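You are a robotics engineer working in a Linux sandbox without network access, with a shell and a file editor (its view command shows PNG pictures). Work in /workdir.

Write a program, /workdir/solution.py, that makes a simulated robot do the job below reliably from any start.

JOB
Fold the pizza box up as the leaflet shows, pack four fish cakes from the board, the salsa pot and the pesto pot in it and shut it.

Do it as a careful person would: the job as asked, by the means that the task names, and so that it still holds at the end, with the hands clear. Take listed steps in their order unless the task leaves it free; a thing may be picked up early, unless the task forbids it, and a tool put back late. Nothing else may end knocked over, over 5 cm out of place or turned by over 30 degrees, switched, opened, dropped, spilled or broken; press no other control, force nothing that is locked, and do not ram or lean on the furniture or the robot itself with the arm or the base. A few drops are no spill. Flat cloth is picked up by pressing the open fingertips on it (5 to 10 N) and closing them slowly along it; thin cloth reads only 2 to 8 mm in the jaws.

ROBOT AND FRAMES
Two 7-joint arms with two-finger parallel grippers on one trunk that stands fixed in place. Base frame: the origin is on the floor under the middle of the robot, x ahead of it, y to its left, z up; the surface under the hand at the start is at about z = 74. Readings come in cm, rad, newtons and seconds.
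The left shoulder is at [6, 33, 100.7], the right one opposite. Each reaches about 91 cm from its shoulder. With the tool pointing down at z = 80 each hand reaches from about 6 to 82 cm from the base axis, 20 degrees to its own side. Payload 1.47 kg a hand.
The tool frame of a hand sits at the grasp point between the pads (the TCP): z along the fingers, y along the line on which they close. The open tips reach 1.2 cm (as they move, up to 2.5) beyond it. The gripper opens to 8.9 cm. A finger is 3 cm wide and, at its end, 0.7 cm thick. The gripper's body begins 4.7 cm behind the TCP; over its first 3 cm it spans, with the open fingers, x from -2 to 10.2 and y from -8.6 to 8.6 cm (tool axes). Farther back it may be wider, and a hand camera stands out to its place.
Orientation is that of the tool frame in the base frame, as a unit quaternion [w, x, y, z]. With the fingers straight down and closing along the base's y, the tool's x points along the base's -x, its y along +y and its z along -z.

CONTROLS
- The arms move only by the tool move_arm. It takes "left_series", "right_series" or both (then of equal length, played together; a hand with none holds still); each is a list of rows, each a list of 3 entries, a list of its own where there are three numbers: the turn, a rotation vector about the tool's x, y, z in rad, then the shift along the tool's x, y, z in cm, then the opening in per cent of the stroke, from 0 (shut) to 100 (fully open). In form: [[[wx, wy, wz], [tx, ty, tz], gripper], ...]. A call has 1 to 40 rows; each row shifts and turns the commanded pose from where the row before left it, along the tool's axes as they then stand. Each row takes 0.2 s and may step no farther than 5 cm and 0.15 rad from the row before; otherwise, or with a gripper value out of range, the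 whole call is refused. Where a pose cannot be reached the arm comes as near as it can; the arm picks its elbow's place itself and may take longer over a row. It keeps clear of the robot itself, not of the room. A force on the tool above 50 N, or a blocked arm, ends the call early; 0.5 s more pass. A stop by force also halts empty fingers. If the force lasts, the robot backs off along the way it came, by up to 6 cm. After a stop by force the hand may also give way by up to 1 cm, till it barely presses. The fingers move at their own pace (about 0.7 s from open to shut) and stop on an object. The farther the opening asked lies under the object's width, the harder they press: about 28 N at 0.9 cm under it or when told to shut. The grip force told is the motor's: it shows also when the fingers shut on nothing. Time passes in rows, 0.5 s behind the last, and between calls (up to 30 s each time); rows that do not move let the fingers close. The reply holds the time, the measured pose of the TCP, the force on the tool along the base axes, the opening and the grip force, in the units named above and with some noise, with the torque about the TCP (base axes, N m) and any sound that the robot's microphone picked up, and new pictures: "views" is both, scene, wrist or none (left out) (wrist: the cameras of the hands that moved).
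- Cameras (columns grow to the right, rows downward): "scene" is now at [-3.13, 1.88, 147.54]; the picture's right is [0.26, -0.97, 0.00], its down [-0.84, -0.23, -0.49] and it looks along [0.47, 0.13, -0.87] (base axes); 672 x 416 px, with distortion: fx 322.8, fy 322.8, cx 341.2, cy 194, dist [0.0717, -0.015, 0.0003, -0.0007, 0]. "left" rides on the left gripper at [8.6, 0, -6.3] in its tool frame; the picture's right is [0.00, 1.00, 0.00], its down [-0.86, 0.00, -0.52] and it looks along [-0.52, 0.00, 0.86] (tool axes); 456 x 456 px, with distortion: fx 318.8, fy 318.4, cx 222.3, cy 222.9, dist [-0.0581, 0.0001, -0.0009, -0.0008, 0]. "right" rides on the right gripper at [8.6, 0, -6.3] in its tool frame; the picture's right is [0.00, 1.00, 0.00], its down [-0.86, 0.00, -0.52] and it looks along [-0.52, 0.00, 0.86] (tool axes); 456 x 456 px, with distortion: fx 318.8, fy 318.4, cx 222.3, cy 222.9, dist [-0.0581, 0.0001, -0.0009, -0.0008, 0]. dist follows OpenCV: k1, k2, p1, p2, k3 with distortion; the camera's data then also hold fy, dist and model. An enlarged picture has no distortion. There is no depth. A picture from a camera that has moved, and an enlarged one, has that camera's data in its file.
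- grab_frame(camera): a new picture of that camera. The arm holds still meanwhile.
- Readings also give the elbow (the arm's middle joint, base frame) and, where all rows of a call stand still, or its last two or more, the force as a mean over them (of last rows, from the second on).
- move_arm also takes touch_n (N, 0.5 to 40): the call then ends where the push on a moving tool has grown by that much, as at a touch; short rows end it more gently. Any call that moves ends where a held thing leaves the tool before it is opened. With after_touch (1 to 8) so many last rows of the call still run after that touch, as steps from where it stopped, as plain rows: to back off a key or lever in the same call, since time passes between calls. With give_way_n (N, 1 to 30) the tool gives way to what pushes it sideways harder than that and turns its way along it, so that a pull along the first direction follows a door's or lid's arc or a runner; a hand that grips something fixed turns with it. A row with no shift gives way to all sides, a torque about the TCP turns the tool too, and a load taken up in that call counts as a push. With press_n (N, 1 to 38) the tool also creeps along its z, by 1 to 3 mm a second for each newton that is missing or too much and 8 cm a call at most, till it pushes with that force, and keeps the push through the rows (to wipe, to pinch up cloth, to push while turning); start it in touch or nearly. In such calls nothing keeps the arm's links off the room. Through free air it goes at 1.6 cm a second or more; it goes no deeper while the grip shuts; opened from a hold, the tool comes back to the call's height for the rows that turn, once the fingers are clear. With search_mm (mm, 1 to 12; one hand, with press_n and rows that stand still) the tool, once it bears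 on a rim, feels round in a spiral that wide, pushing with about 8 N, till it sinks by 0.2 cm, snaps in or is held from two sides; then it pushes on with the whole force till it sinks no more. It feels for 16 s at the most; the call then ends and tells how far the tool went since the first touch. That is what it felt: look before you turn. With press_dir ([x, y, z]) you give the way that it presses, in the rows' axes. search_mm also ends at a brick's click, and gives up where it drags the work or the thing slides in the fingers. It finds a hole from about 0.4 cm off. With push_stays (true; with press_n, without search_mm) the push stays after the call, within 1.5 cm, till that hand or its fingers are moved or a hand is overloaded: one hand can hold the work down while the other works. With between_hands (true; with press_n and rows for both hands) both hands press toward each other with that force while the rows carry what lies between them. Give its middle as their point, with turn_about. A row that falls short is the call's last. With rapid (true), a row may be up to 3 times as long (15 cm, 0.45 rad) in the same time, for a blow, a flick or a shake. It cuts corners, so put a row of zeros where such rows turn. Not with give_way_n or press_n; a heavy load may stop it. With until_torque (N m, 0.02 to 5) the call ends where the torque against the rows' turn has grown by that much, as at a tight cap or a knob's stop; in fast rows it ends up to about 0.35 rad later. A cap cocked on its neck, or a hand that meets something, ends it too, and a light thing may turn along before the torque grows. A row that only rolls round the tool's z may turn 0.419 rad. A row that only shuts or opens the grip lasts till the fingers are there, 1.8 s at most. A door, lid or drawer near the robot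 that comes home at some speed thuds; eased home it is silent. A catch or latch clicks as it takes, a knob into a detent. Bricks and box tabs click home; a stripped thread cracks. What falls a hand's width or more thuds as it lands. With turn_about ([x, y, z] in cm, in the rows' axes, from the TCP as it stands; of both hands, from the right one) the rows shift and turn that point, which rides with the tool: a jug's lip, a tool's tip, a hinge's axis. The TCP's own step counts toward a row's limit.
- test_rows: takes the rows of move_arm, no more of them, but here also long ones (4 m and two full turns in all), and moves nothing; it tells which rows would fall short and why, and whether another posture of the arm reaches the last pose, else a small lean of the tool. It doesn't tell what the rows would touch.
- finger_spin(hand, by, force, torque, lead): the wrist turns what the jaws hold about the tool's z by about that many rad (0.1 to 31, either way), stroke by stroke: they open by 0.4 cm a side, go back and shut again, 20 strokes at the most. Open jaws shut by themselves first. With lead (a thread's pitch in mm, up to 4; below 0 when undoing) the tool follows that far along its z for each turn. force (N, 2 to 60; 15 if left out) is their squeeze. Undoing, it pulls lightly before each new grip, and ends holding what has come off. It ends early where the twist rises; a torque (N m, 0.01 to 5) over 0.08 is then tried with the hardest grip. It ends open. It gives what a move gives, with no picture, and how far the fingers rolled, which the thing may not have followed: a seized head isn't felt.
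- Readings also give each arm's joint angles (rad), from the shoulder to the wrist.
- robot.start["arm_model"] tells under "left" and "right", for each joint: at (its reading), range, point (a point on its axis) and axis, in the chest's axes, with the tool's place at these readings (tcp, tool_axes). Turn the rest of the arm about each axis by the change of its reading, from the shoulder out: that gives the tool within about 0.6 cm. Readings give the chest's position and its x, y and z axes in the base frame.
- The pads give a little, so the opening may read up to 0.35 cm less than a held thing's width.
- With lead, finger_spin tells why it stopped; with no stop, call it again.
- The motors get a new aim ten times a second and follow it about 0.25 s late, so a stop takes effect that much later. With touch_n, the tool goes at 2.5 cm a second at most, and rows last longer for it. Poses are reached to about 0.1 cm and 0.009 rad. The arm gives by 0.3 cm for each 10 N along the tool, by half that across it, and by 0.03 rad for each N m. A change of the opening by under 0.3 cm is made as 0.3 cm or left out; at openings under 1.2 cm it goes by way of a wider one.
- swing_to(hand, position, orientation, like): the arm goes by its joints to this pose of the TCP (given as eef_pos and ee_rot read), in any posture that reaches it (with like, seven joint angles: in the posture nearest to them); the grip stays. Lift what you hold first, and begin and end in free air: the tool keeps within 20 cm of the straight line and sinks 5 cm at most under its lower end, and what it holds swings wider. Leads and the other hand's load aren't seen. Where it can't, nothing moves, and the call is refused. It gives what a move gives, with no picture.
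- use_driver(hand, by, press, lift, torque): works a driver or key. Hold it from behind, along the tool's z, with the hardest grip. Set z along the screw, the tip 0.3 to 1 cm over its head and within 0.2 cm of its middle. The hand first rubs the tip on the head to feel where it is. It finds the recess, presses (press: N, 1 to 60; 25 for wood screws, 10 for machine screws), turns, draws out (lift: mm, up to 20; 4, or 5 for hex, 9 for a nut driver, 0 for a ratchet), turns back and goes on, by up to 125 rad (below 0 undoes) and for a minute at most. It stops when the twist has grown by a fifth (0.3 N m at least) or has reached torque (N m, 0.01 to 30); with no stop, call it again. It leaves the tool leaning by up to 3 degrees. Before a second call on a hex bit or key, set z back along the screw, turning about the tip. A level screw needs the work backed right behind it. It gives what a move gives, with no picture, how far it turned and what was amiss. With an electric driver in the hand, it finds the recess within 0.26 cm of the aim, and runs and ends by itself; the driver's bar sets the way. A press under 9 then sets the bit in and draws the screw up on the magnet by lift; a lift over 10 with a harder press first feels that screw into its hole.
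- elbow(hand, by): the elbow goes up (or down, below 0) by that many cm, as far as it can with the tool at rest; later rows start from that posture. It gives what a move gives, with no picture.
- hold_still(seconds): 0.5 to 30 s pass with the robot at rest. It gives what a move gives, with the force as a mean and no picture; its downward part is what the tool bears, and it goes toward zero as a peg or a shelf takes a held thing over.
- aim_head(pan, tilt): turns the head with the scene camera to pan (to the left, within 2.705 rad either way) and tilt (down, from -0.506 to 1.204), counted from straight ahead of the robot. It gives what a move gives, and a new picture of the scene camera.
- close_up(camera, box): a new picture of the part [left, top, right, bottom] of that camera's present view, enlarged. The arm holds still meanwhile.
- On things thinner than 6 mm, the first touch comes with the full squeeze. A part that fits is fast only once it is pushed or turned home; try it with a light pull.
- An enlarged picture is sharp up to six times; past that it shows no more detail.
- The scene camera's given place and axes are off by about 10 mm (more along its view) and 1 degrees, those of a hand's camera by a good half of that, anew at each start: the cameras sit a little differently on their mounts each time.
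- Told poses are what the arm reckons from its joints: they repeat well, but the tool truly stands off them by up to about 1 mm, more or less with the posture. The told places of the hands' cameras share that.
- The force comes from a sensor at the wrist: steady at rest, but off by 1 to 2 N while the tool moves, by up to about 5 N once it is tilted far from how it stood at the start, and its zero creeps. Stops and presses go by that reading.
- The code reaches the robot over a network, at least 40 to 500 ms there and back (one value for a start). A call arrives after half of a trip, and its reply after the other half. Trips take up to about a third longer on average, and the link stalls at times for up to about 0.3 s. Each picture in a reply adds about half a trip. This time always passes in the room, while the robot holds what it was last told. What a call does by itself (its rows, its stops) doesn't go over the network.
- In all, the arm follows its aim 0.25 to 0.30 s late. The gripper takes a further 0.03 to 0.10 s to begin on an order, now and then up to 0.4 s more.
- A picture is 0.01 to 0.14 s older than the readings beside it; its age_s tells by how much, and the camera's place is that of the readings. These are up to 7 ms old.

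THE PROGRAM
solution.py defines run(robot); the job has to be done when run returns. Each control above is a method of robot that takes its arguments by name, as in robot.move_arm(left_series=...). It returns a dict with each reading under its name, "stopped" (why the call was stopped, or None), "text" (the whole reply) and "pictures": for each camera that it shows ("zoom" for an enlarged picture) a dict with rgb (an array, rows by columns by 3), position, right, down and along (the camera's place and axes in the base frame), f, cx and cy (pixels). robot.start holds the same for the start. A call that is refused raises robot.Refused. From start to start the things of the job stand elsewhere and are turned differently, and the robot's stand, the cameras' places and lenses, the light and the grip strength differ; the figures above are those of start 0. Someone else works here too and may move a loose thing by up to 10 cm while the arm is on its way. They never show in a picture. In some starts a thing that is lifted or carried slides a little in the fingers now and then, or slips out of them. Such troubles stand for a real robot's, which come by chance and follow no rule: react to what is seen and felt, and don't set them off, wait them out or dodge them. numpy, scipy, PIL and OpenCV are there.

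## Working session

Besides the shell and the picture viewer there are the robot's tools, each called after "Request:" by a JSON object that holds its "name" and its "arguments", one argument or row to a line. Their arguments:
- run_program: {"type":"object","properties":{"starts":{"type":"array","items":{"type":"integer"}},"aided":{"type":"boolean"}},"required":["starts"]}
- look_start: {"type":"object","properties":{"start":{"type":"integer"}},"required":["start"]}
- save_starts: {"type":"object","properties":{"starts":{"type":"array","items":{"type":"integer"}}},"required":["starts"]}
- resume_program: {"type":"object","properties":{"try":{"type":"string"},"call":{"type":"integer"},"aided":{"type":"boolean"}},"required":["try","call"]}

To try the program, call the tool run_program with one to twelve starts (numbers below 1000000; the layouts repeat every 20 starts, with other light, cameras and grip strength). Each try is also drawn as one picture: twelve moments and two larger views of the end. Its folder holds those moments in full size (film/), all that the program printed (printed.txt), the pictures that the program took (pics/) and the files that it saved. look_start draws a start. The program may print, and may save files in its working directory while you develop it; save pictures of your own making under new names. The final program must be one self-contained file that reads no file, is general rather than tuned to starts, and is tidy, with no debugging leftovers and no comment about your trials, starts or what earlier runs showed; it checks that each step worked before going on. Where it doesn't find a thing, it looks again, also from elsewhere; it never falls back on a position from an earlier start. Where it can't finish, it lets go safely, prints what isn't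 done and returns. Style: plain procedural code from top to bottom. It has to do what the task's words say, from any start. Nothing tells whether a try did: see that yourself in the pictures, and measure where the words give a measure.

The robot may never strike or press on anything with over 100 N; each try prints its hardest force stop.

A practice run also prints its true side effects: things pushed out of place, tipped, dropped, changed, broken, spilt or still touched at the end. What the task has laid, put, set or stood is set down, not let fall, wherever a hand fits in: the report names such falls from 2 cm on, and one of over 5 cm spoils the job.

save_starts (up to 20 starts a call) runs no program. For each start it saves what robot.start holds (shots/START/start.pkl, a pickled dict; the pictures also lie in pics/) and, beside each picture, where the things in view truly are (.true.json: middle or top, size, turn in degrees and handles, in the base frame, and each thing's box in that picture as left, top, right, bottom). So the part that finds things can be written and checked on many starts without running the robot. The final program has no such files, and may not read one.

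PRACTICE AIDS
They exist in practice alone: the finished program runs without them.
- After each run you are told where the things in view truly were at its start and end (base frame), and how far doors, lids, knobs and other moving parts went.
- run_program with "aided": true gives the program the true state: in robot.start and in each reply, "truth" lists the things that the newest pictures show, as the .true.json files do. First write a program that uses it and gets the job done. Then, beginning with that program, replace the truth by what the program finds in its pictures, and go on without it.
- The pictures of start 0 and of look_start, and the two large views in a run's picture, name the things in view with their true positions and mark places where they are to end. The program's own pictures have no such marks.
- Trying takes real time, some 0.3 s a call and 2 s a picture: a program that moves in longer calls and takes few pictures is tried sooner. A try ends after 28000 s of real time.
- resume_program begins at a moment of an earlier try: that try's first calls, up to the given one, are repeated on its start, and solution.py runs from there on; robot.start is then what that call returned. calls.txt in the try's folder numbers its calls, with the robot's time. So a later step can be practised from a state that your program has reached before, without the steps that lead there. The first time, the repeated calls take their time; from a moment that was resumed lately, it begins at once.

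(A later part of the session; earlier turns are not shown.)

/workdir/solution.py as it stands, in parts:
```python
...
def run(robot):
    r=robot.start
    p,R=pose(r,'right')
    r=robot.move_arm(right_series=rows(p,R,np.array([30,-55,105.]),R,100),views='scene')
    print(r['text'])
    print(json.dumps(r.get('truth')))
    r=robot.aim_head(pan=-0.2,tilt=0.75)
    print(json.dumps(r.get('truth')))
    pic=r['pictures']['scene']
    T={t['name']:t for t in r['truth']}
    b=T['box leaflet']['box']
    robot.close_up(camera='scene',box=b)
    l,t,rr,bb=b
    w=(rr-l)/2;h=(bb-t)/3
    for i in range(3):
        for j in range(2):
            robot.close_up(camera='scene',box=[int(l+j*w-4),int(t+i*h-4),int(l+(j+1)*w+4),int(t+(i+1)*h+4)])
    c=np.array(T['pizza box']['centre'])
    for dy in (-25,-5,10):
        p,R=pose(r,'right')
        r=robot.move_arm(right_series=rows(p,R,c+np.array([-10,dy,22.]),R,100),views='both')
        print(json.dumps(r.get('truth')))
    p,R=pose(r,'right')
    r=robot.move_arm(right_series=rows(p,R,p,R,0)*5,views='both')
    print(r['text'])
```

Request:
{"name": "run_program", "arguments": {
  "starts": [3],
  "aided": true
}}

```text
start 3: the program crashed; ended at 6 s after 2 calls; force stops 0; side effects: none; picture: runs/003_start3/film.png
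truly, at the start (base frame, cm): pizza box middle [39.4, -18.3, 74.1], turned 173.0 degrees; fish cake middle [51.0, 16.2, 76.2], turned -44.0 degrees; pizza box inside top [39.4, -18.5, 74.3], turned 173.0 degrees; fish cake middle [42.9, 25.1, 76.2], turned 6.0 degrees; fish cake middle [51.5, 24.6, 76.2], turned -94.0 degrees; fish cake middle [42.4, 16.7, 76.2], turned 56.0 degrees; salsa pot middle [34.0, 25.7, 76.5], turned 86.0 degrees; pesto pot middle [33.4, 17.3, 76.5], turned 106.0 degrees; board middle [42.5, 20.9, 74.6], turned 86.0 degrees; pizza box left front ear middle [52.9, -7.7, 74.1], turned to -0.0 degrees (shut 90.0, open 0.0); pizza box left side middle [51.4, -19.8, 74.1], turned to 0.0 degrees (shut 90.0, open 0.0); pizza box wall top middle [41.3, -3.6, 74.1], turned to -0.0 degrees (shut 90.0, open 0.0); pizza box front wall middle [40.9, -6.3, 74.1], turned to -0.0 degrees (shut 90.0, open 0.0); pizza box inner wall middle [41.6, -0.9, 74.1], turned to 0.0 degrees (shut 90.0, open 0.0); box leaflet middle [73.3, -26.3, 87.3], turned -108.0 degrees; pizza box left back ear middle [49.8, -31.8, 74.1], turned to 0.0 degrees (shut 90.0, open 0.0)
truly, at the end (base frame, cm): pizza box middle [39.4, -18.3, 74.1], turned 173.0 degrees; fish cake middle [51.0, 16.2, 76.2], turned -44.0 degrees; pizza box inside top [39.4, -18.5, 74.3], turned 173.0 degrees; fish cake middle [42.9, 25.1, 76.2], turned 6.0 degrees; fish cake middle [51.5, 24.6, 76.2], turned -94.0 degrees; fish cake middle [42.4, 16.7, 76.2], turned 56.0 degrees; salsa pot middle [34.0, 25.7, 76.5], turned 86.0 degrees; pesto pot middle [33.4, 17.3, 76.5], turned 106.0 degrees; board middle [42.5, 20.9, 74.6], turned 86.0 degrees; pizza box lid flap middle [35.0, -52.7, 74.1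], turned to 0.0 degrees (shut 90.0, open 0.0); pizza box lid middle [36.4, -41.7, 74.1], turned to 0.0 degrees (shut 90.0, open 0.0); pizza box right lid wing middle [25.3, -40.6, 74.1], turned to 0.0 degrees (shut 90.0, open 0.0); pizza box left lid wing middle [47.3, -43.5, 74.1], turned to 0.0 degrees (shut 90.0, open 0.0); pizza box back wall middle [37.8, -30.3, 74.1], turned to -0.0 degrees (shut 90.0, open 0.0); pizza box right back ear middle [25.9, -28.7, 74.1], turned to 0.0 degrees (shut 90.0, open 0.0); pizza box inner wall middle [41.6, -0.9, 74.1], turned to 0.0 degrees (shut 90.0, open 0.0)
truly, parts that move: pizza box left front ear turns from 90 (shut) to 0 (open) degrees: -0 at the start, -0 to -0 on the way, -0 at the end; pizza box left side turns from 90 (shut) to 0 (open) degrees: 0 at the start, 0 to 0 on the way, 0 at the end; pizza box wall top turns from 90 (shut) to 0 (open) degrees: -0 at the start, -0 to -0 on the way, -0 at the end; pizza box front wall turns from 90 (shut) to 0 (open) degrees: -0 at the start, -0 to -0 on the way, -0 at the end; pizza box inner wall turns from 90 (shut) to 0 (open) degrees: 0 at the start, 0 to 0 on the way, 0 at the end; pizza box left back ear turns from 90 (shut) to 0 (open) degrees: 0 at the start, 0 to 0 on the way, 0 at the end; pizza box lid flap turns from 90 (shut) to 0 (open) degrees: 0 at the start, 0 to 0 on the way, 0 at the end; pizza box lid turns from 90 (shut) to 0 (open) degrees: 0 at the start, 0 to 0 on the way, 0 at the end
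.0, 2.1], "yaw": 6.0, "tilt": 0, "foot_top_z": [75.2, 77.3]}, {"name": "fish cake", "centre": [51.5, 24.6, 76.2], "size": [5.0, 5.0, 2.1], "yaw": -94.0, "tilt": 0, "foot_top_z": [75.2, 77.3]}, {"name": "fish cake", "centre": [42.4, 16.7, 76.2], "size": [5.0, 5.0, 2.1], "yaw": 56.0, "tilt": 0, "foot_top_z": [75.2, 77.3]}, {"name": "salsa pot", "centre": [34.0, 25.7, 76.5], "size": [5.0, 5.0, 2.7], "yaw": 86.0, "tilt": 0, "foot_top_z": [75.2, 77.9]}, {"name": "pesto pot", "centre": [33.4, 17.3, 76.5], "size": [5.0, 5.0, 2.7], "yaw": 106.0, "tilt": 0, "foot_top_z": [75.2, 77.9]}, {"name": "board", "centre": [42.5, 20.9, 74.6], "size": [17.0, 27.0, 1.2], "yaw": 86.0, "tilt": 0, "foot_top_z": [74.0, 75.2]}, {"name": "pizza box lid flap", "centre": [35.0, -52.7, 74.1], "handles": [[34.8, -54.0, 74.1]], "moves": "turns", "axis": [-0.99, 0.13, 0.0], "pivot": [35.2, -50.8, 74.1], "now": 0.0, "shut_open": [90.0, 0.0]}, {"name": "pizza box lid", "centre": [36.4, -41.7, 74.1], "moves": "turns", "axis": [-0.99, 0.13, 0.0], "pivot": [37.5, -32.6, 74.1], "now": 0.0, "shut_open": [90.0, 0.0]}, {"name": "pizza box right lid wing", "centre": [25.3, -40.6, 74.1], "handles": [[23.9, -41.5, 74.1]], "moves": "turns", "axis": [0.13, 0.99, 0.0], "pivot": [27.2, -40.6, 74.1], "now": 0.0, "shut_open": [90.0, 0.0]}, {"name": "pizza box left lid wing", "centre": [47.3, -43.5, 74.1], "handles": [[48.5, -44.7, 74.1]], "moves": "turns", "axis": [-0.13, -0.99, 0.0], "pivot": [45.5, -42.9, 74.1], "now": 0.0, "shut_open": [90.0, 0.0]}, {"name": "pizza box back wall", "centre": [37.8, -30.3, 74.1], "moves": "turns", "axis": [-0.99, 0.13, 0.0], "pivot": [38.2, -27.9, 74.1], "now": -0.0, "shut_open": [90.0, 0.0]}, {"name": "pizza box right back ear", "centre": [25.9, -28.7, 74.1], "handles": [[26.1, -30.8,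 74.1]], "moves": "turns", "axis": [-0.99, 0.13, 0.0], "pivot": [26.2, -26.0, 74.1], "now": 0.0, "shut_open": [90.0, 0.0]}, {"name": "pizza box inner wall", "centre": [41.6, -0.9, 74.1], "handles": [[41.8, 0.6, 74.1]], "moves": "turns", "axis": [0.99, -0.13, 0.0], "pivot": [41.3, -3.3, 74.1], "now": 0.0, "shut_open": [90.0, 0.0]}]
Traceback (most recent call last):
  File "solution.py", line 23, in run
    b=T['box leaflet']['box']
      ~^^^^^^^^^^^^^^^
KeyError: 'box leaflet'
```

```bash
cd /workdir; python3 - <<'E'
s=open('solution.py').read()
s=s.replace("""    T={t['name']:t for t in r['truth']}
    b=T['box leaflet']['box']
""","""    P=np.array([73.3,-26.3,87.3])-pic['position']
    u=pic['cx']+pic['f']*(P@pic['right'])/(P@pic['along']); v=pic['cy']+pic['f']*(P@pic['down'])/(P@pic['along'])
    b=[int(u-85),int(v-70),int(u+85),int(v+70)]
""").replace("np.array(T['pizza box']['centre'])","np.array([39.4,-18.3,74.1])").replace("print(json.dumps(r.get('truth')))","json.dump(r.get('truth'),open('truth%.0f.json'%(r['time']*10),'w'))")
open('solution.py','w').write(s)
E
ls runs/003_start3 runs/003_start3/*
```

```text
runs/003_start3/calls.txt
runs/003_start3/film.png
runs/003_start3/printed.txt
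runs/003_start3/solution.py

runs/003_start3:
calls.txt
film
film.png
pics
printed.txt
solution.py

runs/003_start3/film:
00_0s.png
01_0s.png
02_4s.png
03_4s.png
04_4s.png
05_4s.png
06_6s.png
07_6s.png
08_6s.png
09_6s.png
10_6s.png
11_6s.png

runs/003_start3/pics:
000_left.json
000_left.png
000_right.json
000_right.png
000_scene.json
000_scene.png
001_scene.json
001_scene.png
002_scene.json
002_scene.png
```

Request:
{"name": "run_program", "arguments": {
  "starts": [3],
  "aided": true
}}

```text
start 3: the program ran to its end; ended at 16 s after 13 calls; force stops 0; side effects: none; picture: runs/004_start3/film.png
truly, at the start (base frame, cm): pizza box middle [39.4, -18.3, 74.1], turned 173.0 degrees; fish cake middle [51.0, 16.2, 76.2], turned -44.0 degrees; pizza box inside top [39.4, -18.5, 74.3], turned 173.0 degrees; fish cake middle [42.9, 25.1, 76.2], turned 6.0 degrees; fish cake middle [51.5, 24.6, 76.2], turned -94.0 degrees; fish cake middle [42.4, 16.7, 76.2], turned 56.0 degrees; salsa pot middle [34.0, 25.7, 76.5], turned 86.0 degrees; pesto pot middle [33.4, 17.3, 76.5], turned 106.0 degrees; board middle [42.5, 20.9, 74.6], turned 86.0 degrees; pizza box left front ear middle [52.9, -7.7, 74.1], turned to -0.0 degrees (shut 90.0, open 0.0); pizza box left side middle [51.4, -19.8, 74.1], turned to 0.0 degrees (shut 90.0, open 0.0); pizza box wall top middle [41.3, -3.6, 74.1], turned to -0.0 degrees (shut 90.0, open 0.0); pizza box front wall middle [40.9, -6.3, 74.1], turned to -0.0 degrees (shut 90.0, open 0.0); pizza box inner wall middle [41.6, -0.9, 74.1], turned to 0.0 degrees (shut 90.0, open 0.0); box leaflet middle [73.3, -26.3, 87.3], turned -108.0 degrees; pizza box left back ear middle [49.8, -31.8, 74.1], turned to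 0.0 degrees (shut 90.0, open 0.0)
truly, at the end (base frame, cm): pizza box middle [39.4, -18.3, 74.1], turned 173.0 degrees; fish cake middle [51.0, 16.2, 76.2], turned -44.0 degrees; pizza box inside top [39.4, -18.5, 74.3], turned 173.0 degrees; fish cake middle [42.9, 25.1, 76.2], turned 6.0 degrees; fish cake middle [51.5, 24.6, 76.2], turned -94.0 degrees; fish cake middle [42.4, 16.7, 76.2], turned 56.0 degrees; salsa pot middle [34.0, 25.7, 76.5], turned 86.0 degrees; pesto pot middle [33.4, 17.3, 76.5], turned 106.0 degrees; pizza box right front ear middle [29.0, -4.6, 74.1], turned to -0.0 degrees (shut 90.0, open 0.0); pizza box right side middle [27.4, -16.8, 74.1], turned to 0.0 degrees (shut 90.0, open 0.0); pizza box front wall middle [40.9, -6.3, 74.1], turned to -0.0 degrees (shut 90.0, open 0.0); pizza box wall top middle [41.3, -3.6, 74.1], turned to -0.0 degrees (shut 90.0, open 0.0); pizza box inner wall middle [41.6, -0.9, 74.1], turned to 0.0 degrees (shut 90.0, open 0.0); board middle [42.5, 20.9, 74.6], turned 86.0 degrees; pizza box right back ear middle [25.9, -28.7, 74.1], turned to 0.0 degrees (shut 90.0, open 0.0); pizza box back wall middle [37.8, -30.3, 74.1], turned to -0.0 degrees (shut 90.0, open 0.0)
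truly, parts that move: pizza box left front ear turns from 90 (shut) to 0 (open) degrees: -0 at the start, -0 to -0 on the way, -0 at the end; pizza box left side turns from 90 (shut) to 0 (open) degrees: 0 at the start, 0 to 0 on the way, 0 at the end; pizza box wall top turns from 90 (shut) to 0 (open) degrees: -0 at the start, -0 to -0 on the way, -0 at the end; pizza box front wall turns from 90 (shut) to 0 (open) degrees: -0 at the start, -0 to -0 on the way, -0 at the end; pizza box inner wall turns from 90 (shut) to 0 (open) degrees: 0 at the start, 0 to 0 on the way, 0 at the end; pizza box left back ear turns from 90 (shut) to 0 (open) degrees: 0 at the start, 0 to 0 on the way, 0 at the end; pizza box lid flap turns from 90 (shut) to 0 (open) degrees: 0 at the start, 0 to 0 on the way, 0 at the end; pizza box lid turns from 90 (shut) to 0 (open) degrees: 0 at the start, 0 to 0 on the way, 0 at the end
time: 4.2
left_eef_pos: [41.81, 30.53, 101.62]
left_ee_rot: [0.0, -0.001, 1.0, 0.0]
left_contact_force: [0.0, -0.3, 0.2]
left_ft_torque: [0.03, 0.02, -0.01]
left_grip_width: 8.89
left_finger_force: 0.0
left_joint angles: [0.997, -0.583, -0.745, 2.274, -0.394, 1.337, -2.705]
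left_elbow: [2.0, 45.8, 127.31]
right_eef_pos: [30.01, -54.9, 105.12]
right_ee_rot: [0.0, -0.001, 1.0, -0.001]
right_contact_force: [0.0, -0.2, 0.0]
right_ft_torque: [0.03, 0.01, 0.0]
right_grip_width: 8.89
right_finger_force: 0.1
right_joint angles: [0.742, -1.134, -0.834, 2.211, -0.764, 1.808, -3.061]
right_elbow: [-9.9, -52.81, 116.29]
right joints allow a turn about the tool's z of: [6.283, -0.524]
chest position: [-0.02, -0.0, 100.69]
chest axes: [[1.0, 0.0, 0.0], [0.0, 1.0, 0.0], [0.0, 0.0, 1.0]]
head pan, tilt: [-0.148, 1.054]
time: 15.4
left_eef_pos: [41.81, 30.53, 101.62]
left_ee_rot: [0.0, -0.001, 1.0, 0.0]
left_contact_force: [-0.2, 0.1, 0.0]
left_mean force: [-0.22, 0.05, 0.12]
left_ft_torque: [-0.03, -0.03, -0.01]
left_grip_width: 8.89
left_finger_force: 0.0
left_joint angles: [0.997, -0.583, -0.745, 2.274, -0.394, 1.337, -2.705]
left_elbow: [2.0, 45.8, 127.31]
right_eef_pos: [29.39, -8.33, 96.15]
right_ee_rot: [0.0, -0.001, 1.0, -0.001]
right_contact_force: [0.2, -0.1, 0.0]
right_mean force: [0.16, -0.07, 0.02]
right_ft_torque: [0.01, 0.02, 0.0]
right_grip_width: 0.0
right_finger_force: 18.9
right_joint angles: [1.454, -0.522, -0.567, 2.468, -0.3, 1.145, -2.066]
right_elbow: [7.52, -43.98, 128.3]
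right joints allow a turn about the tool's z of: [6.109, -1.745]
chest position: [-0.02, -0.0, 100.69]
chest axes: [[1.0, 0.0, 0.0], [0.0, 1.0, 0.0], [0.0, 0.0, 1.0]]
head pan, tilt: [-0.199, 0.75]
```

```bash
cd /workdir; ls runs/004_start3 runs/004_start3/pics; cat runs/004_start3/calls.txt; python3 -c "
from PIL import Image
import glob
for f in sorted(glob.glob('runs/004_start3/pics/*.png')): print(f,Image.open(f).size)"
```

```text
runs/004_start3:
calls.txt
film
film.png
pics
printed.txt
solution.py
truth114.json
truth130.json
truth42.json
truth56.json
truth94.json

runs/004_start3/pics:
000_left.json
000_left.png
000_right.json
000_right.png
000_scene.json
000_scene.png
001_scene.json
001_scene.png
002_scene.json
002_scene.png
003_zoom.json
003_zoom.png
004_zoom.json
004_zoom.png
005_zoom.json
005_zoom.png
006_zoom.json
006_zoom.png
007_zoom.json
007_zoom.png
008_zoom.json
008_zoom.png
009_zoom.json
009_zoom.png
010_right.json
010_right.png
010_scene.json
010_scene.png
011_right.json
011_right.png
011_scene.json
011_scene.png
012_right.json
012_right.png
012_scene.json
012_scene.png
013_right.json
013_right.png
013_scene.json
013_scene.png
1 4.2 s move_arm
2 5.6 s aim_head
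3 5.8 s close_up
4 6.0 s close_up
5 6.2 s close_up
6 6.4 s close_up
7 6.6 s close_up
8 6.8 s close_up
9 7.1 s close_up
10 9.4 s move_arm
11 11.4 s move_arm
12 13.0 s move_arm
13 15.4 s move_arm
runs/004_start3/pics/000_left.png (456, 456)
runs/004_start3/pics/000_right.png (456, 456)
runs/004_start3/pics/000_scene.png (672, 416)
runs/004_start3/pics/001_scene.png (672, 416)
runs/004_start3/pics/002_scene.png (672, 416)
runs/004_start3/pics/003_zoom.png (672, 416)
runs/004_start3/pics/004_zoom.png (672, 416)
runs/004_start3/pics/005_zoom.png (672, 416)
runs/004_start3/pics/006_zoom.png (672, 416)
runs/004_start3/pics/007_zoom.png (672, 416)
runs/004_start3/pics/008_zoom.png (672, 416)
runs/004_start3/pics/009_zoom.png (672, 416)
runs/004_start3/pics/010_right.png (456, 456)
runs/004_start3/pics/010_scene.png (672, 416)
runs/004_start3/pics/011_right.png (456, 456)
runs/004_start3/pics/011_scene.png (672, 416)
runs/004_start3/pics/012_right.png (456, 456)
runs/004_start3/pics/012_scene.png (672, 416)
runs/004_start3/pics/013_right.png (456, 456)
runs/004_start3/pics/013_scene.png (672, 416)
```

View /workdir/runs/004_start3/film.png

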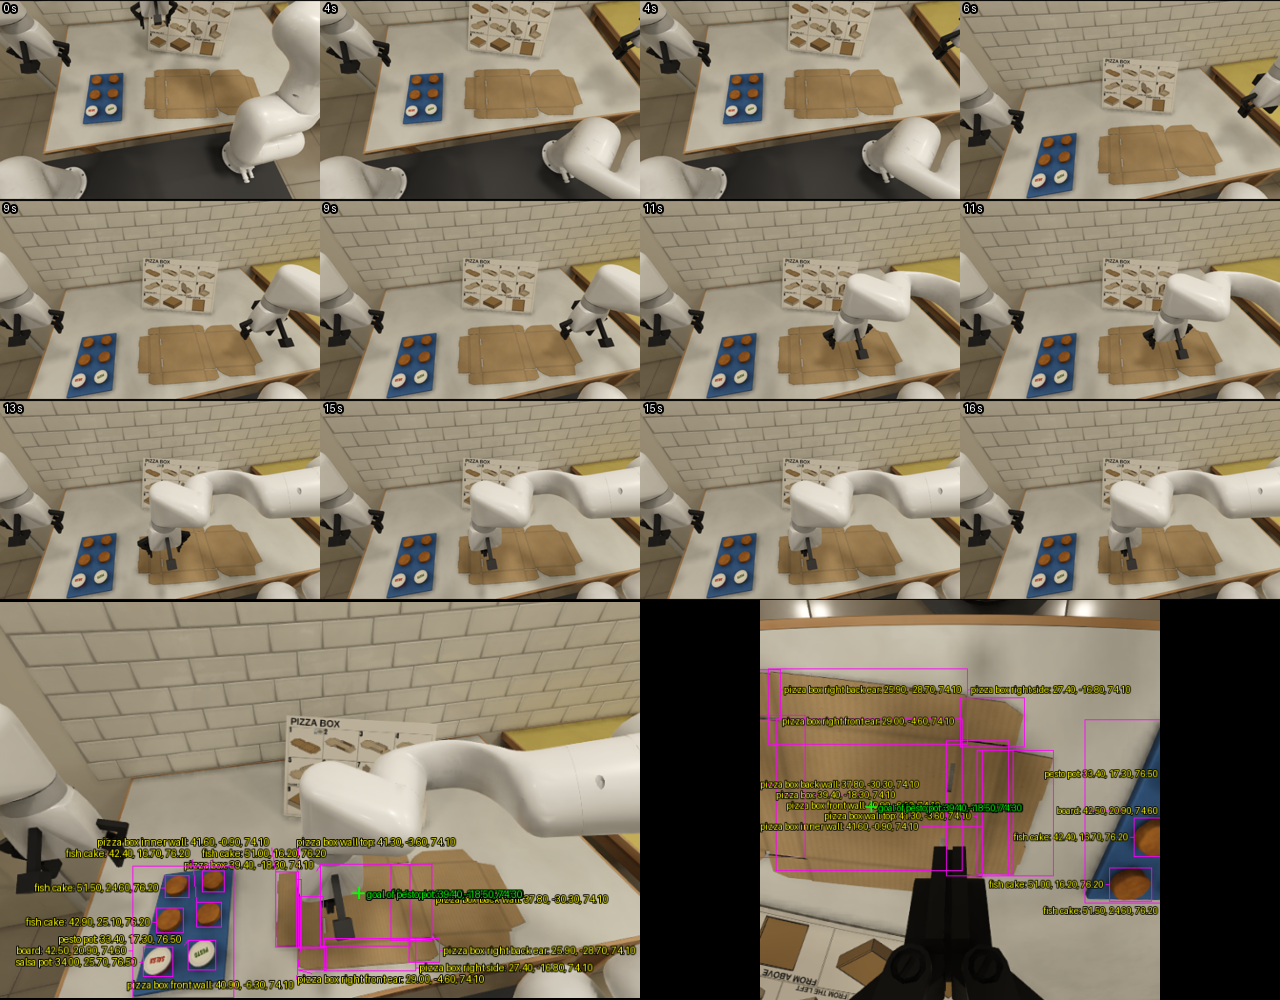

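```bash
cd /workdir; python3 -c "
from PIL import Image
W=Image.new('RGB',(672*2,416*3))
for i in range(6):
    W.paste(Image.open(f'runs/004_start3/pics/{i+4:03d}_zoom.png'),((i%2)*672,(i//2)*416))
W.save('pics/leaf.png')"
```

```text
(no output)
```

View /workdir/runs/004_start3/pics/003_zoom.png

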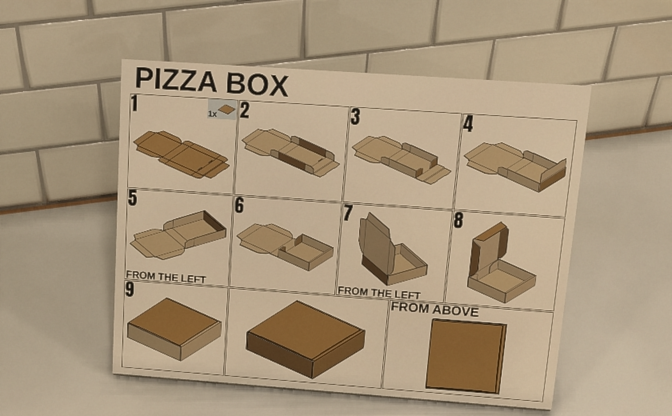

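View /workdir/pics/leaf.png

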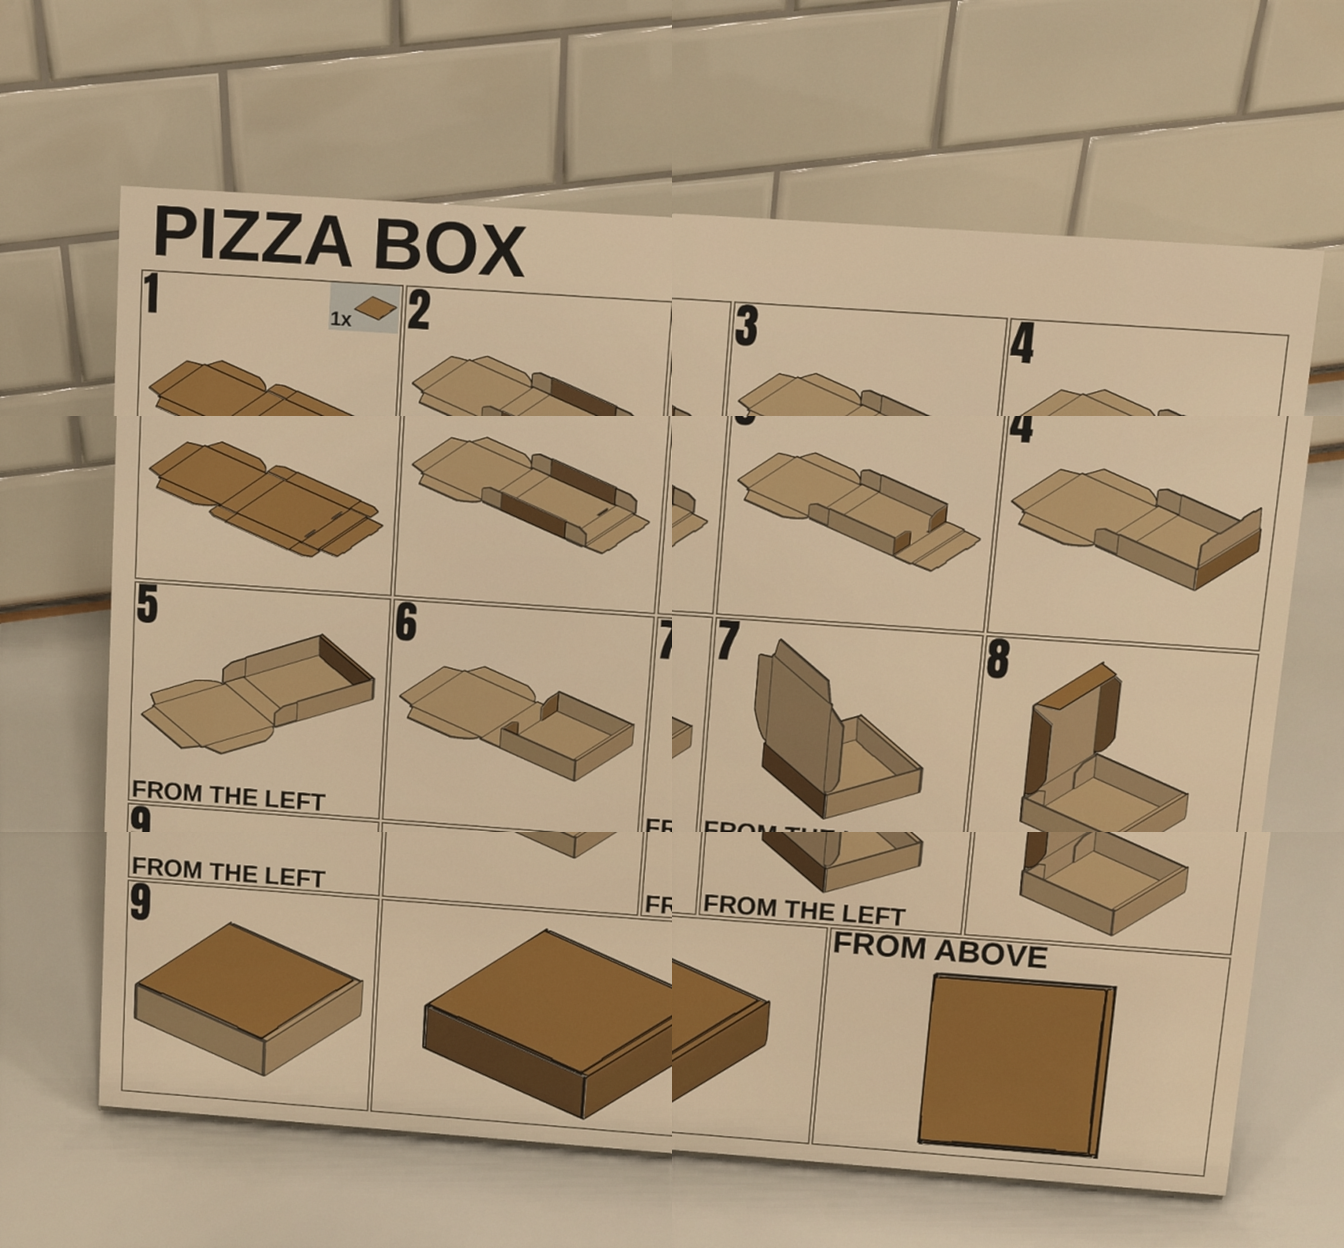

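```bash
cd /workdir; cat > lib.py <<'E'
import numpy as np, json, cv2
from PIL import Image
def load(path):
    d=json.load(open(path.replace('.png','.json')))
    d={k:(np.array(v) if isinstance(v,list) else v) for k,v in d.items()}
    d['rgb']=np.array(Image.open(path).convert('RGB'))
    return d
def project(pic,P):
    P=np.asarray(P,float)-pic['position']
    z=P@pic['along']; x=P@pic['right']/z; y=P@pic['down']/z
    if 'dist' in pic and pic['dist'] is not None:
        k1,k2,p1,p2,k3=pic['dist']; r2=x*x+y*y; f=1+k1*r2+k2*r2**2+k3*r2**3
        x,y=x*f+2*p1*x*y+p2*(r2+2*x*x), y*f+p1*(r2+2*y*y)+2*p2*x*y
    return np.stack([pic['cx']+pic['f']*x,pic['cy']+pic.get('fy',pic['f'])*y],-1)
def ortho(pic,c,ex,ey,xr,yr,s,z):
    X,Y=np.meshgrid(np.arange(xr[0],xr[1],1/s),np.arange(yr[1],yr[0],-1/s))
    P=np.asarray(c)[None,None,:2]+X[...,None]*ex[:2]+Y[...,None]*ey[:2]
    P=np.concatenate([P,np.full(X.shape+(1,),z)],-1)
    uv=project(pic,P).astype(np.float32)
    return cv2.remap(pic['rgb'],uv[...,0],uv[...,1],cv2.INTER_CUBIC)
E
python3 - <<'E'
from lib import *
import glob
T={}
for f in glob.glob('runs/004_start3/truth*.json'):
    for t in json.load(open(f)) or []: T[t['name']]=t
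for c in ['left','right','scene']:
    for t in json.load(open(f'shots/3/pics/000_{c}.true.json'))['things']: T[t['name']]=t
c=np.array(T['pizza box']['centre'])
a=np.array(T['pizza box inner wall']['handles'][0])-np.array(T['pizza box lid flap']['handles'][0]); a/=np.linalg.norm(a)
b=np.array([-a[1],a[0],0]); print(a,b,np.degrees(np.arctan2(a[1],a[0])))
L=lambda p: np.round([(np.array(p)-c)@a,(np.array(p)-c)@b],2)
for n,t in T.items():
    if 'pivot' in t: print(n,'c',L(t['centre']),'piv',L(t['pivot']),'h',[L(h) for h in t.get('handles',[])])
ims=[]
for i in (10,11,12):
    pic=load(f'runs/004_start3/pics/0{i}_right.png')
    im=ortho(pic,c,-a,-b,(-24,40),(-17,17),20,74.3); ims.append(im)
Image.fromarray(np.vstack(ims)).save('pics/o.png')
E
```

```text
[0.12716432 0.99188166 0.        ] [-0.99188166  0.12716432  0.        ] 82.69424046668918
pizza box lid flap c [-3.468e+01 -1.000e-02] piv [-3.277e+01  3.000e-02] h [array([-3.6e+01,  2.0e-02])]
pizza box lid c [-23.59  -0.  ] piv [-14.43   0.07] h []
pizza box right lid wing c [-23.91  11.15] piv [-23.67   9.27] h [array([-24.98,  12.42])]
pizza box left lid wing c [-23.99 -11.04] piv [-23.62  -9.18] h [array([-25.03, -12.38])]
pizza box back wall c [-12.11   0.06] piv [-9.67 -0.03] h []
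pizza box right back ear c [-12.03  12.07] piv [-9.32 12.11] h [array([-14.09,  11.6 ])]
pizza box inner wall c [17.54  0.03] piv [15.12  0.02] h [array([19.05,  0.02])]
pizza box right front ear c [12.27 12.06] piv [ 9.34 12.09] h [array([14.54, 11.64])]
pizza box right side c [-0.04 12.09] piv [-0.03  9.67] h []
pizza box front wall c [12.09  0.04] piv [9.67 0.03] h []
pizza box wall top c [14.82 -0.02] piv [14.41  0.03] h []
pizza box left back ear c [-12.07 -12.03] piv [ -9.34 -12.09] h [array([-14.11, -11.08])]
pizza box left front ear c [ 12.23 -12.04] piv [  9.32 -12.11] h [array([ 14.52, -11.04])]
pizza box left side c [  0.04 -12.09] piv [ 0.03 -9.67] h []
```

View /workdir/pics/o.png

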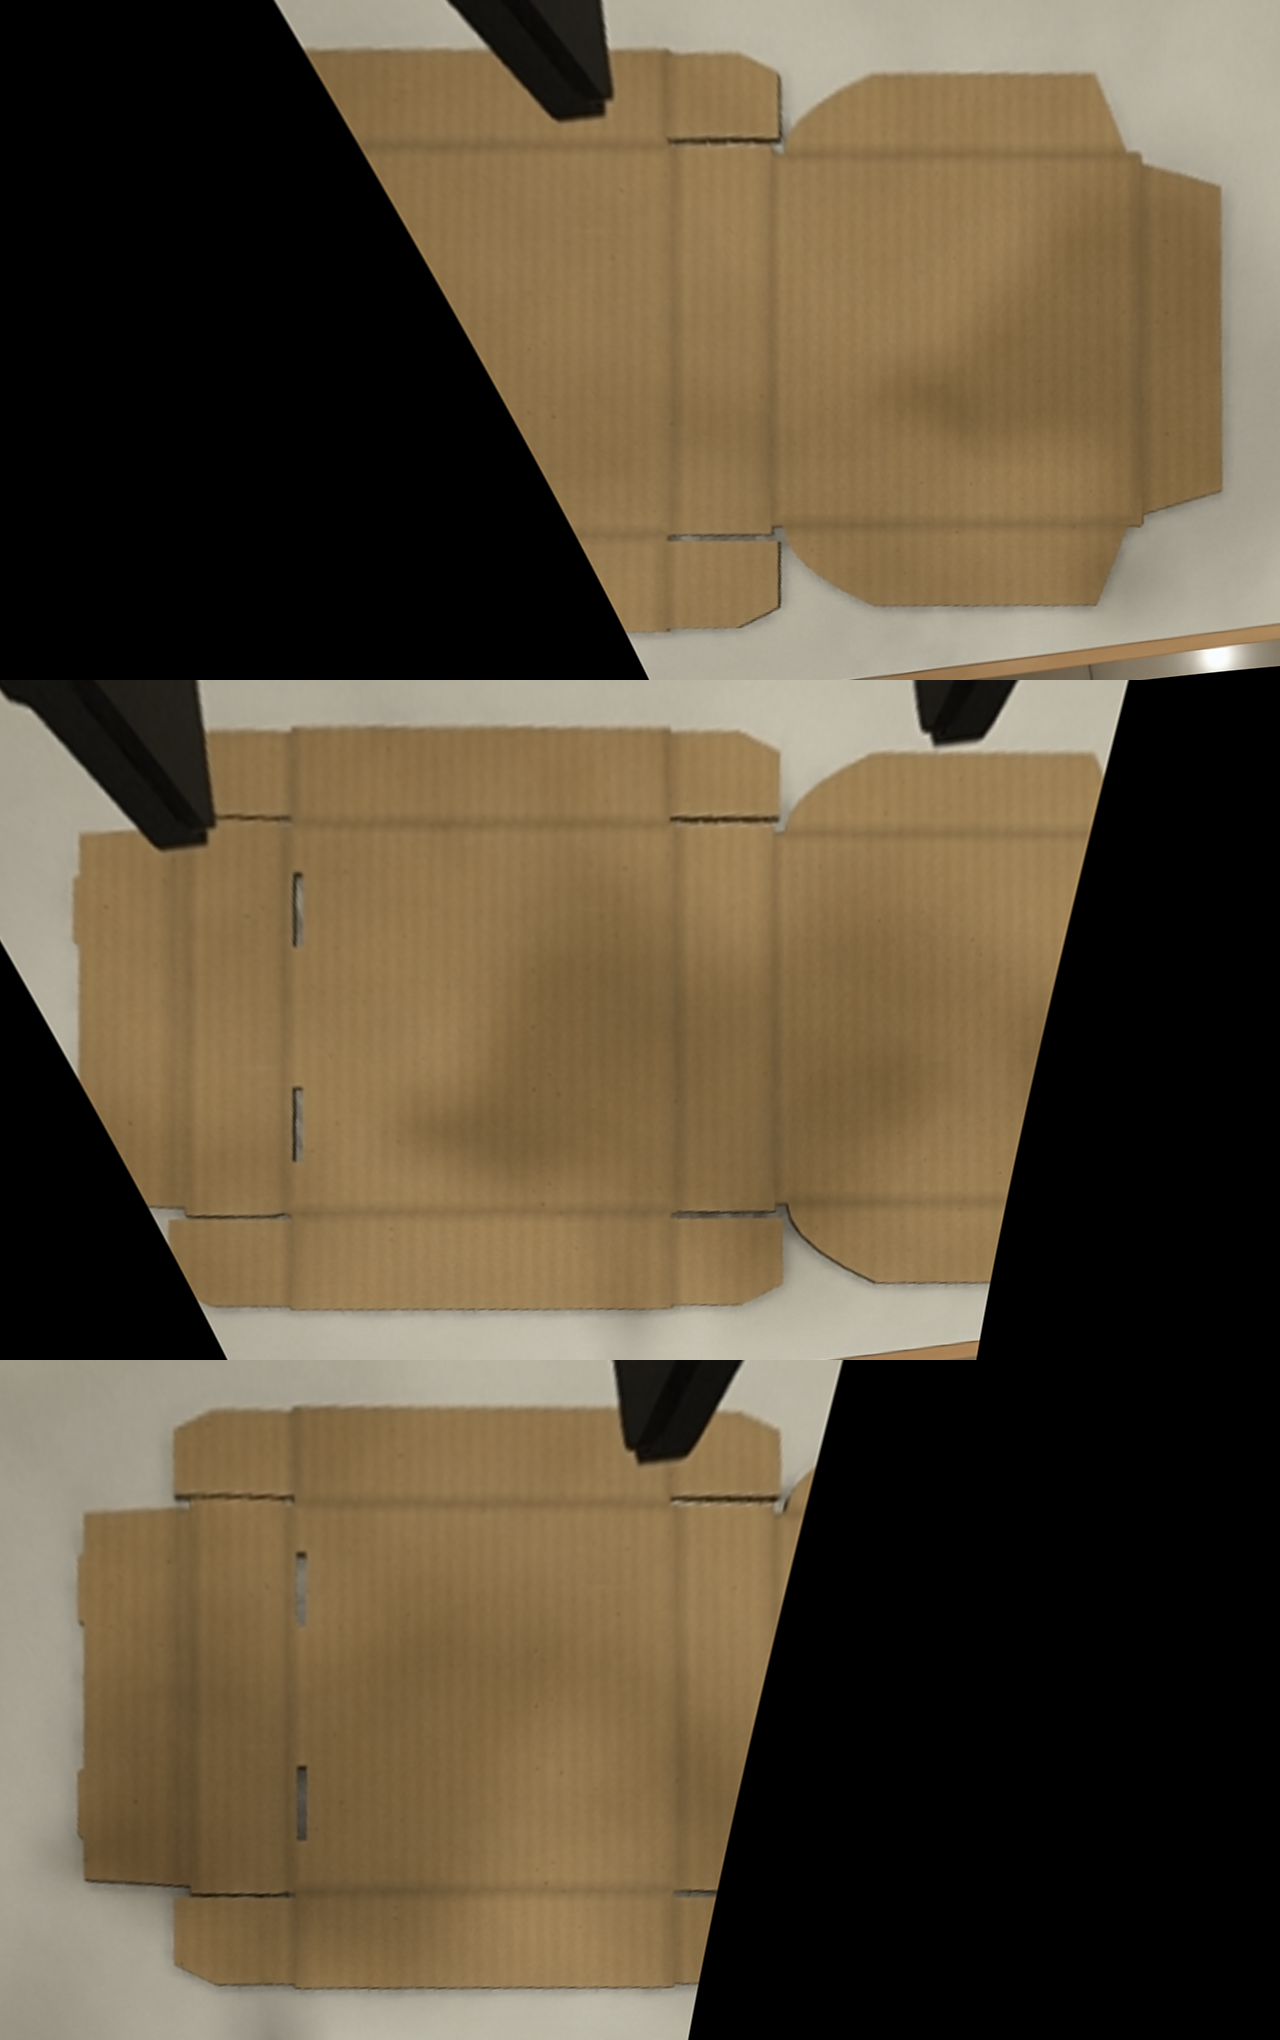

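```bash
cd /workdir; cat > base.py <<'E'
import numpy as np, json, pickle
from scipy.spatial.transform import Rotation as Rot
A=lambda *a: np.array(a,float)
def rx(d): return Rot.from_euler('x',d,degrees=True).as_matrix()
def ry(d): return Rot.from_euler('y',d,degrees=True).as_matrix()
def rz(d): return Rot.from_euler('z',d,degrees=True).as_matrix()
DOWN=np.diag([-1.,1,-1])
S={}
LOG=open('log.txt','w')
def log(*a):
    print(*a,file=LOG,flush=True)
def pose(h):
    r=S['r']; q=r[h+'_ee_rot']; return np.array(r[h+'_eef_pos'],float), Rot.from_quat([q[1],q[2],q[3],q[0]]).as_matrix()
def sync(h): S[h]=pose(h)
def init(robot):
    S['robot']=robot; S['r']=robot.start; S['n']=0; S['T']={}
    for h in ('left','right'):
        sync(h); S['g'+h]=min(100,max(0,robot.start[h+'_grip_width']/8.89*100))
    note(robot.start)
def note(r):
    for t in r.get('truth') or []: S['T'][t['name'].replace('pizza box ','')]=t
def angles():
    return ' '.join('%s=%.0f'%(''.join(w[0] for w in t['name'].split()[2:]),t['now']) for t in sorted(S['r'].get('truth') or [],key=lambda t:t['name']) if 'now' in t)
def call(name,**k):
    r=getattr(S['robot'],name)(**k); S['n']+=1
    if 'left_eef_pos' in r: S['r']=r
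    else: S['r']=dict(S['r'],truth=r.get('truth'))
    note(r); log('#',S['n'],name,{a:b for a,b in k.items() if 'series' not in a}); log(r['text']); log(angles())
    return r
def setbox(c,yaw): S['c']=A(c[0],c[1],74.0); S['B']=rz(yaw)
def W(p): return S['c']+S['B']@np.asarray(p,float)
def Lc(p): return S['B'].T@(np.asarray(p,float)-S['c'])
def tipd(g):
    w=g/100*8.89/2
    return np.interp(g,[0,25,50,75,100],[2.5,2.45,2.25,1.85,1.2])
def tcp(tip,R,off):
    "box-frame tool point -> world TCP pose"
    Rw=S['B']@R
    return W(tip)-Rw@np.asarray(off,float),Rw
def mkrows(h,way,step,turn):
    p,R=S[h]; g=S['g'+h]; out=[]
    for p1,R1,g1 in way:
        rv=Rot.from_matrix(R.T@R1).as_rotvec()
        n=int(max(1,np.ceil(np.linalg.norm(p1-p)/step-1e-6),np.ceil(np.linalg.norm(rv)/turn-1e-6)))
        for i in range(n):
            Ri=R@Rot.from_rotvec(rv*i/n).as_matrix()
            out.append([[float(x) for x in rv/n],[float(x) for x in Ri.T@(p1-p)/n],float(g+(g1-g)*(i+1)/n)])
        p,R,g=p1,R1,g1
    return out,(p,R),g
def move(left=None,right=None,step=4.0,turn=0.14,views='none',**k):
    rows={}
    for h,way in (('left',left),('right',right)):
        if way: rows[h],S[h],S['g'+h]=mkrows(h,way,step,turn)
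    n=max(len(v) for v in rows.values())
    for h,v in rows.items(): v+= [[[0,0,0],[0,0,0],v[-1][2]]]*(n-len(v))
    for i in range(0,n,40):
        kk={h+'_series':v[i:i+40] for h,v in rows.items()}
        if i+40>=n and views!='none': kk['views']=views
        r=call('move_arm',**kk,**k)
        if r['stopped']:
            if 'touch_n' not in k: print('STOP',S['n'],r['stopped'])
            for h in rows: sync(h)
            break
    if 'press_n' in k or 'give_way_n' in k:
        for h in rows: sync(h)
    return r
def F(h): return S['B'].T@np.array(S['r'].get(h+'_mean force',S['r'][h+'_contact_force']))
def rep(tag,h,off=(0,0,0)):
    p,R=pose(h)
    print(S['n'],tag,'tip',np.round(Lc(p+R@np.asarray(off,float)),2),'err',np.round(S['B'].T@(p-S[h][0]),2),'F',np.round(F(h),1),'w',S['r'][h+'_grip_width'],angles(),S['r'].get('sound') or '')
def swing(h,pr,like=None):
    p,R=pr; q=Rot.from_matrix(R).as_quat()
    k=dict(like=list(like)) if like is not None else {}
    r=call('swing_to',hand=h,position=[float(x) for x in p],orientation=[float(q[3]),float(q[0]),float(q[1]),float(q[2])],**k); sync(h); return r
def zoom(P,size=12,cam='scene'):
    pic=S['pic']; d=W(P)-pic['position']; z=d@pic['along']
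    u=pic['cx']+pic['f']*(d@pic['right'])/z; v=pic['cy']+pic['f']*(d@pic['down'])/z; s=pic['f']*size/z
    return call('close_up',camera=cam,box=[int(max(0,u-s*1.6)),int(max(0,v-s)),int(min(672,u+s*1.6)),int(min(416,v+s))])
E
cat > e1.py <<'E'
def run(robot):
    init(robot); S['pic']=robot.start['pictures']['scene']
    setbox((39.4,-18.3),-7.3)
    T=(0,0,2.5)
    RL=rx(-25)@rz(-90)@DOWN
    RR=DOWN
    move(right=[(*tcp((-16.8,-3,8),RR,T),0)],left=[(*tcp((0,10,15),RL,T),0)])
    move(left=[(*tcp((0,5,2),RL,T),0)],right=[(*tcp((-16.8,-3,1.5),RR,T),0)])
    rep('L','left',T)
    move(left=[(*tcp((0,5,-1),RL,T),0)],step=0.2,touch_n=4); rep('Ltouch','left',T)
    move(left=[(S['left'][0]-A(0,0,0.2),S['left'][1],0)]*3); rep('Lpress','left',T)
    move(left=[(*S['left'],0)]*3); rep('Lstill','left',T)
    move(right=[(*tcp((-16.8,-3,-1),RR,T),0)],step=0.2,touch_n=2); rep('Rtouch','right',T); rep('L','left',T)
    move(right=[(*S['right'],0)]*3); rep('Rstill','right',T)
    z0=Lc(S['right'][0])[2]-2.5
    move(right=[(*tcp((-16.8,-3,z0+0.1),RR,T),0)]*3); rep('Rup','right',T)
    zoom((-12,-3,0),8)
    move(right=[(*tcp((-15.5,-3,z0+0.1),RR,T),0)],step=0.1,touch_n=3); rep('Redge','right',T)
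    x0=Lc(S['right'][0])[0]
    L=-9.65-(x0+1.6)-0.1
    for a in (3,6,10,20,30,45,60):
        t=np.radians(a)
        move(right=[(*tcp((-9.65-L*np.cos(t)-1.6,-3,z0+0.1+L*np.sin(t)*0.85),RR,T),0)]*3,step=0.3); rep('arc%d'%a,'right',T)
    zoom((-12,-3,0),8); print(angles())
    move(right=[(S['right'][0]+A(-6,0,1),S['right'][1],0)]*3,step=1); rep('free','right',T)
    zoom((-12,-3,0),8); print(angles())
E
cat base.py e1.py > solution.py
```

```text
(no output)
```

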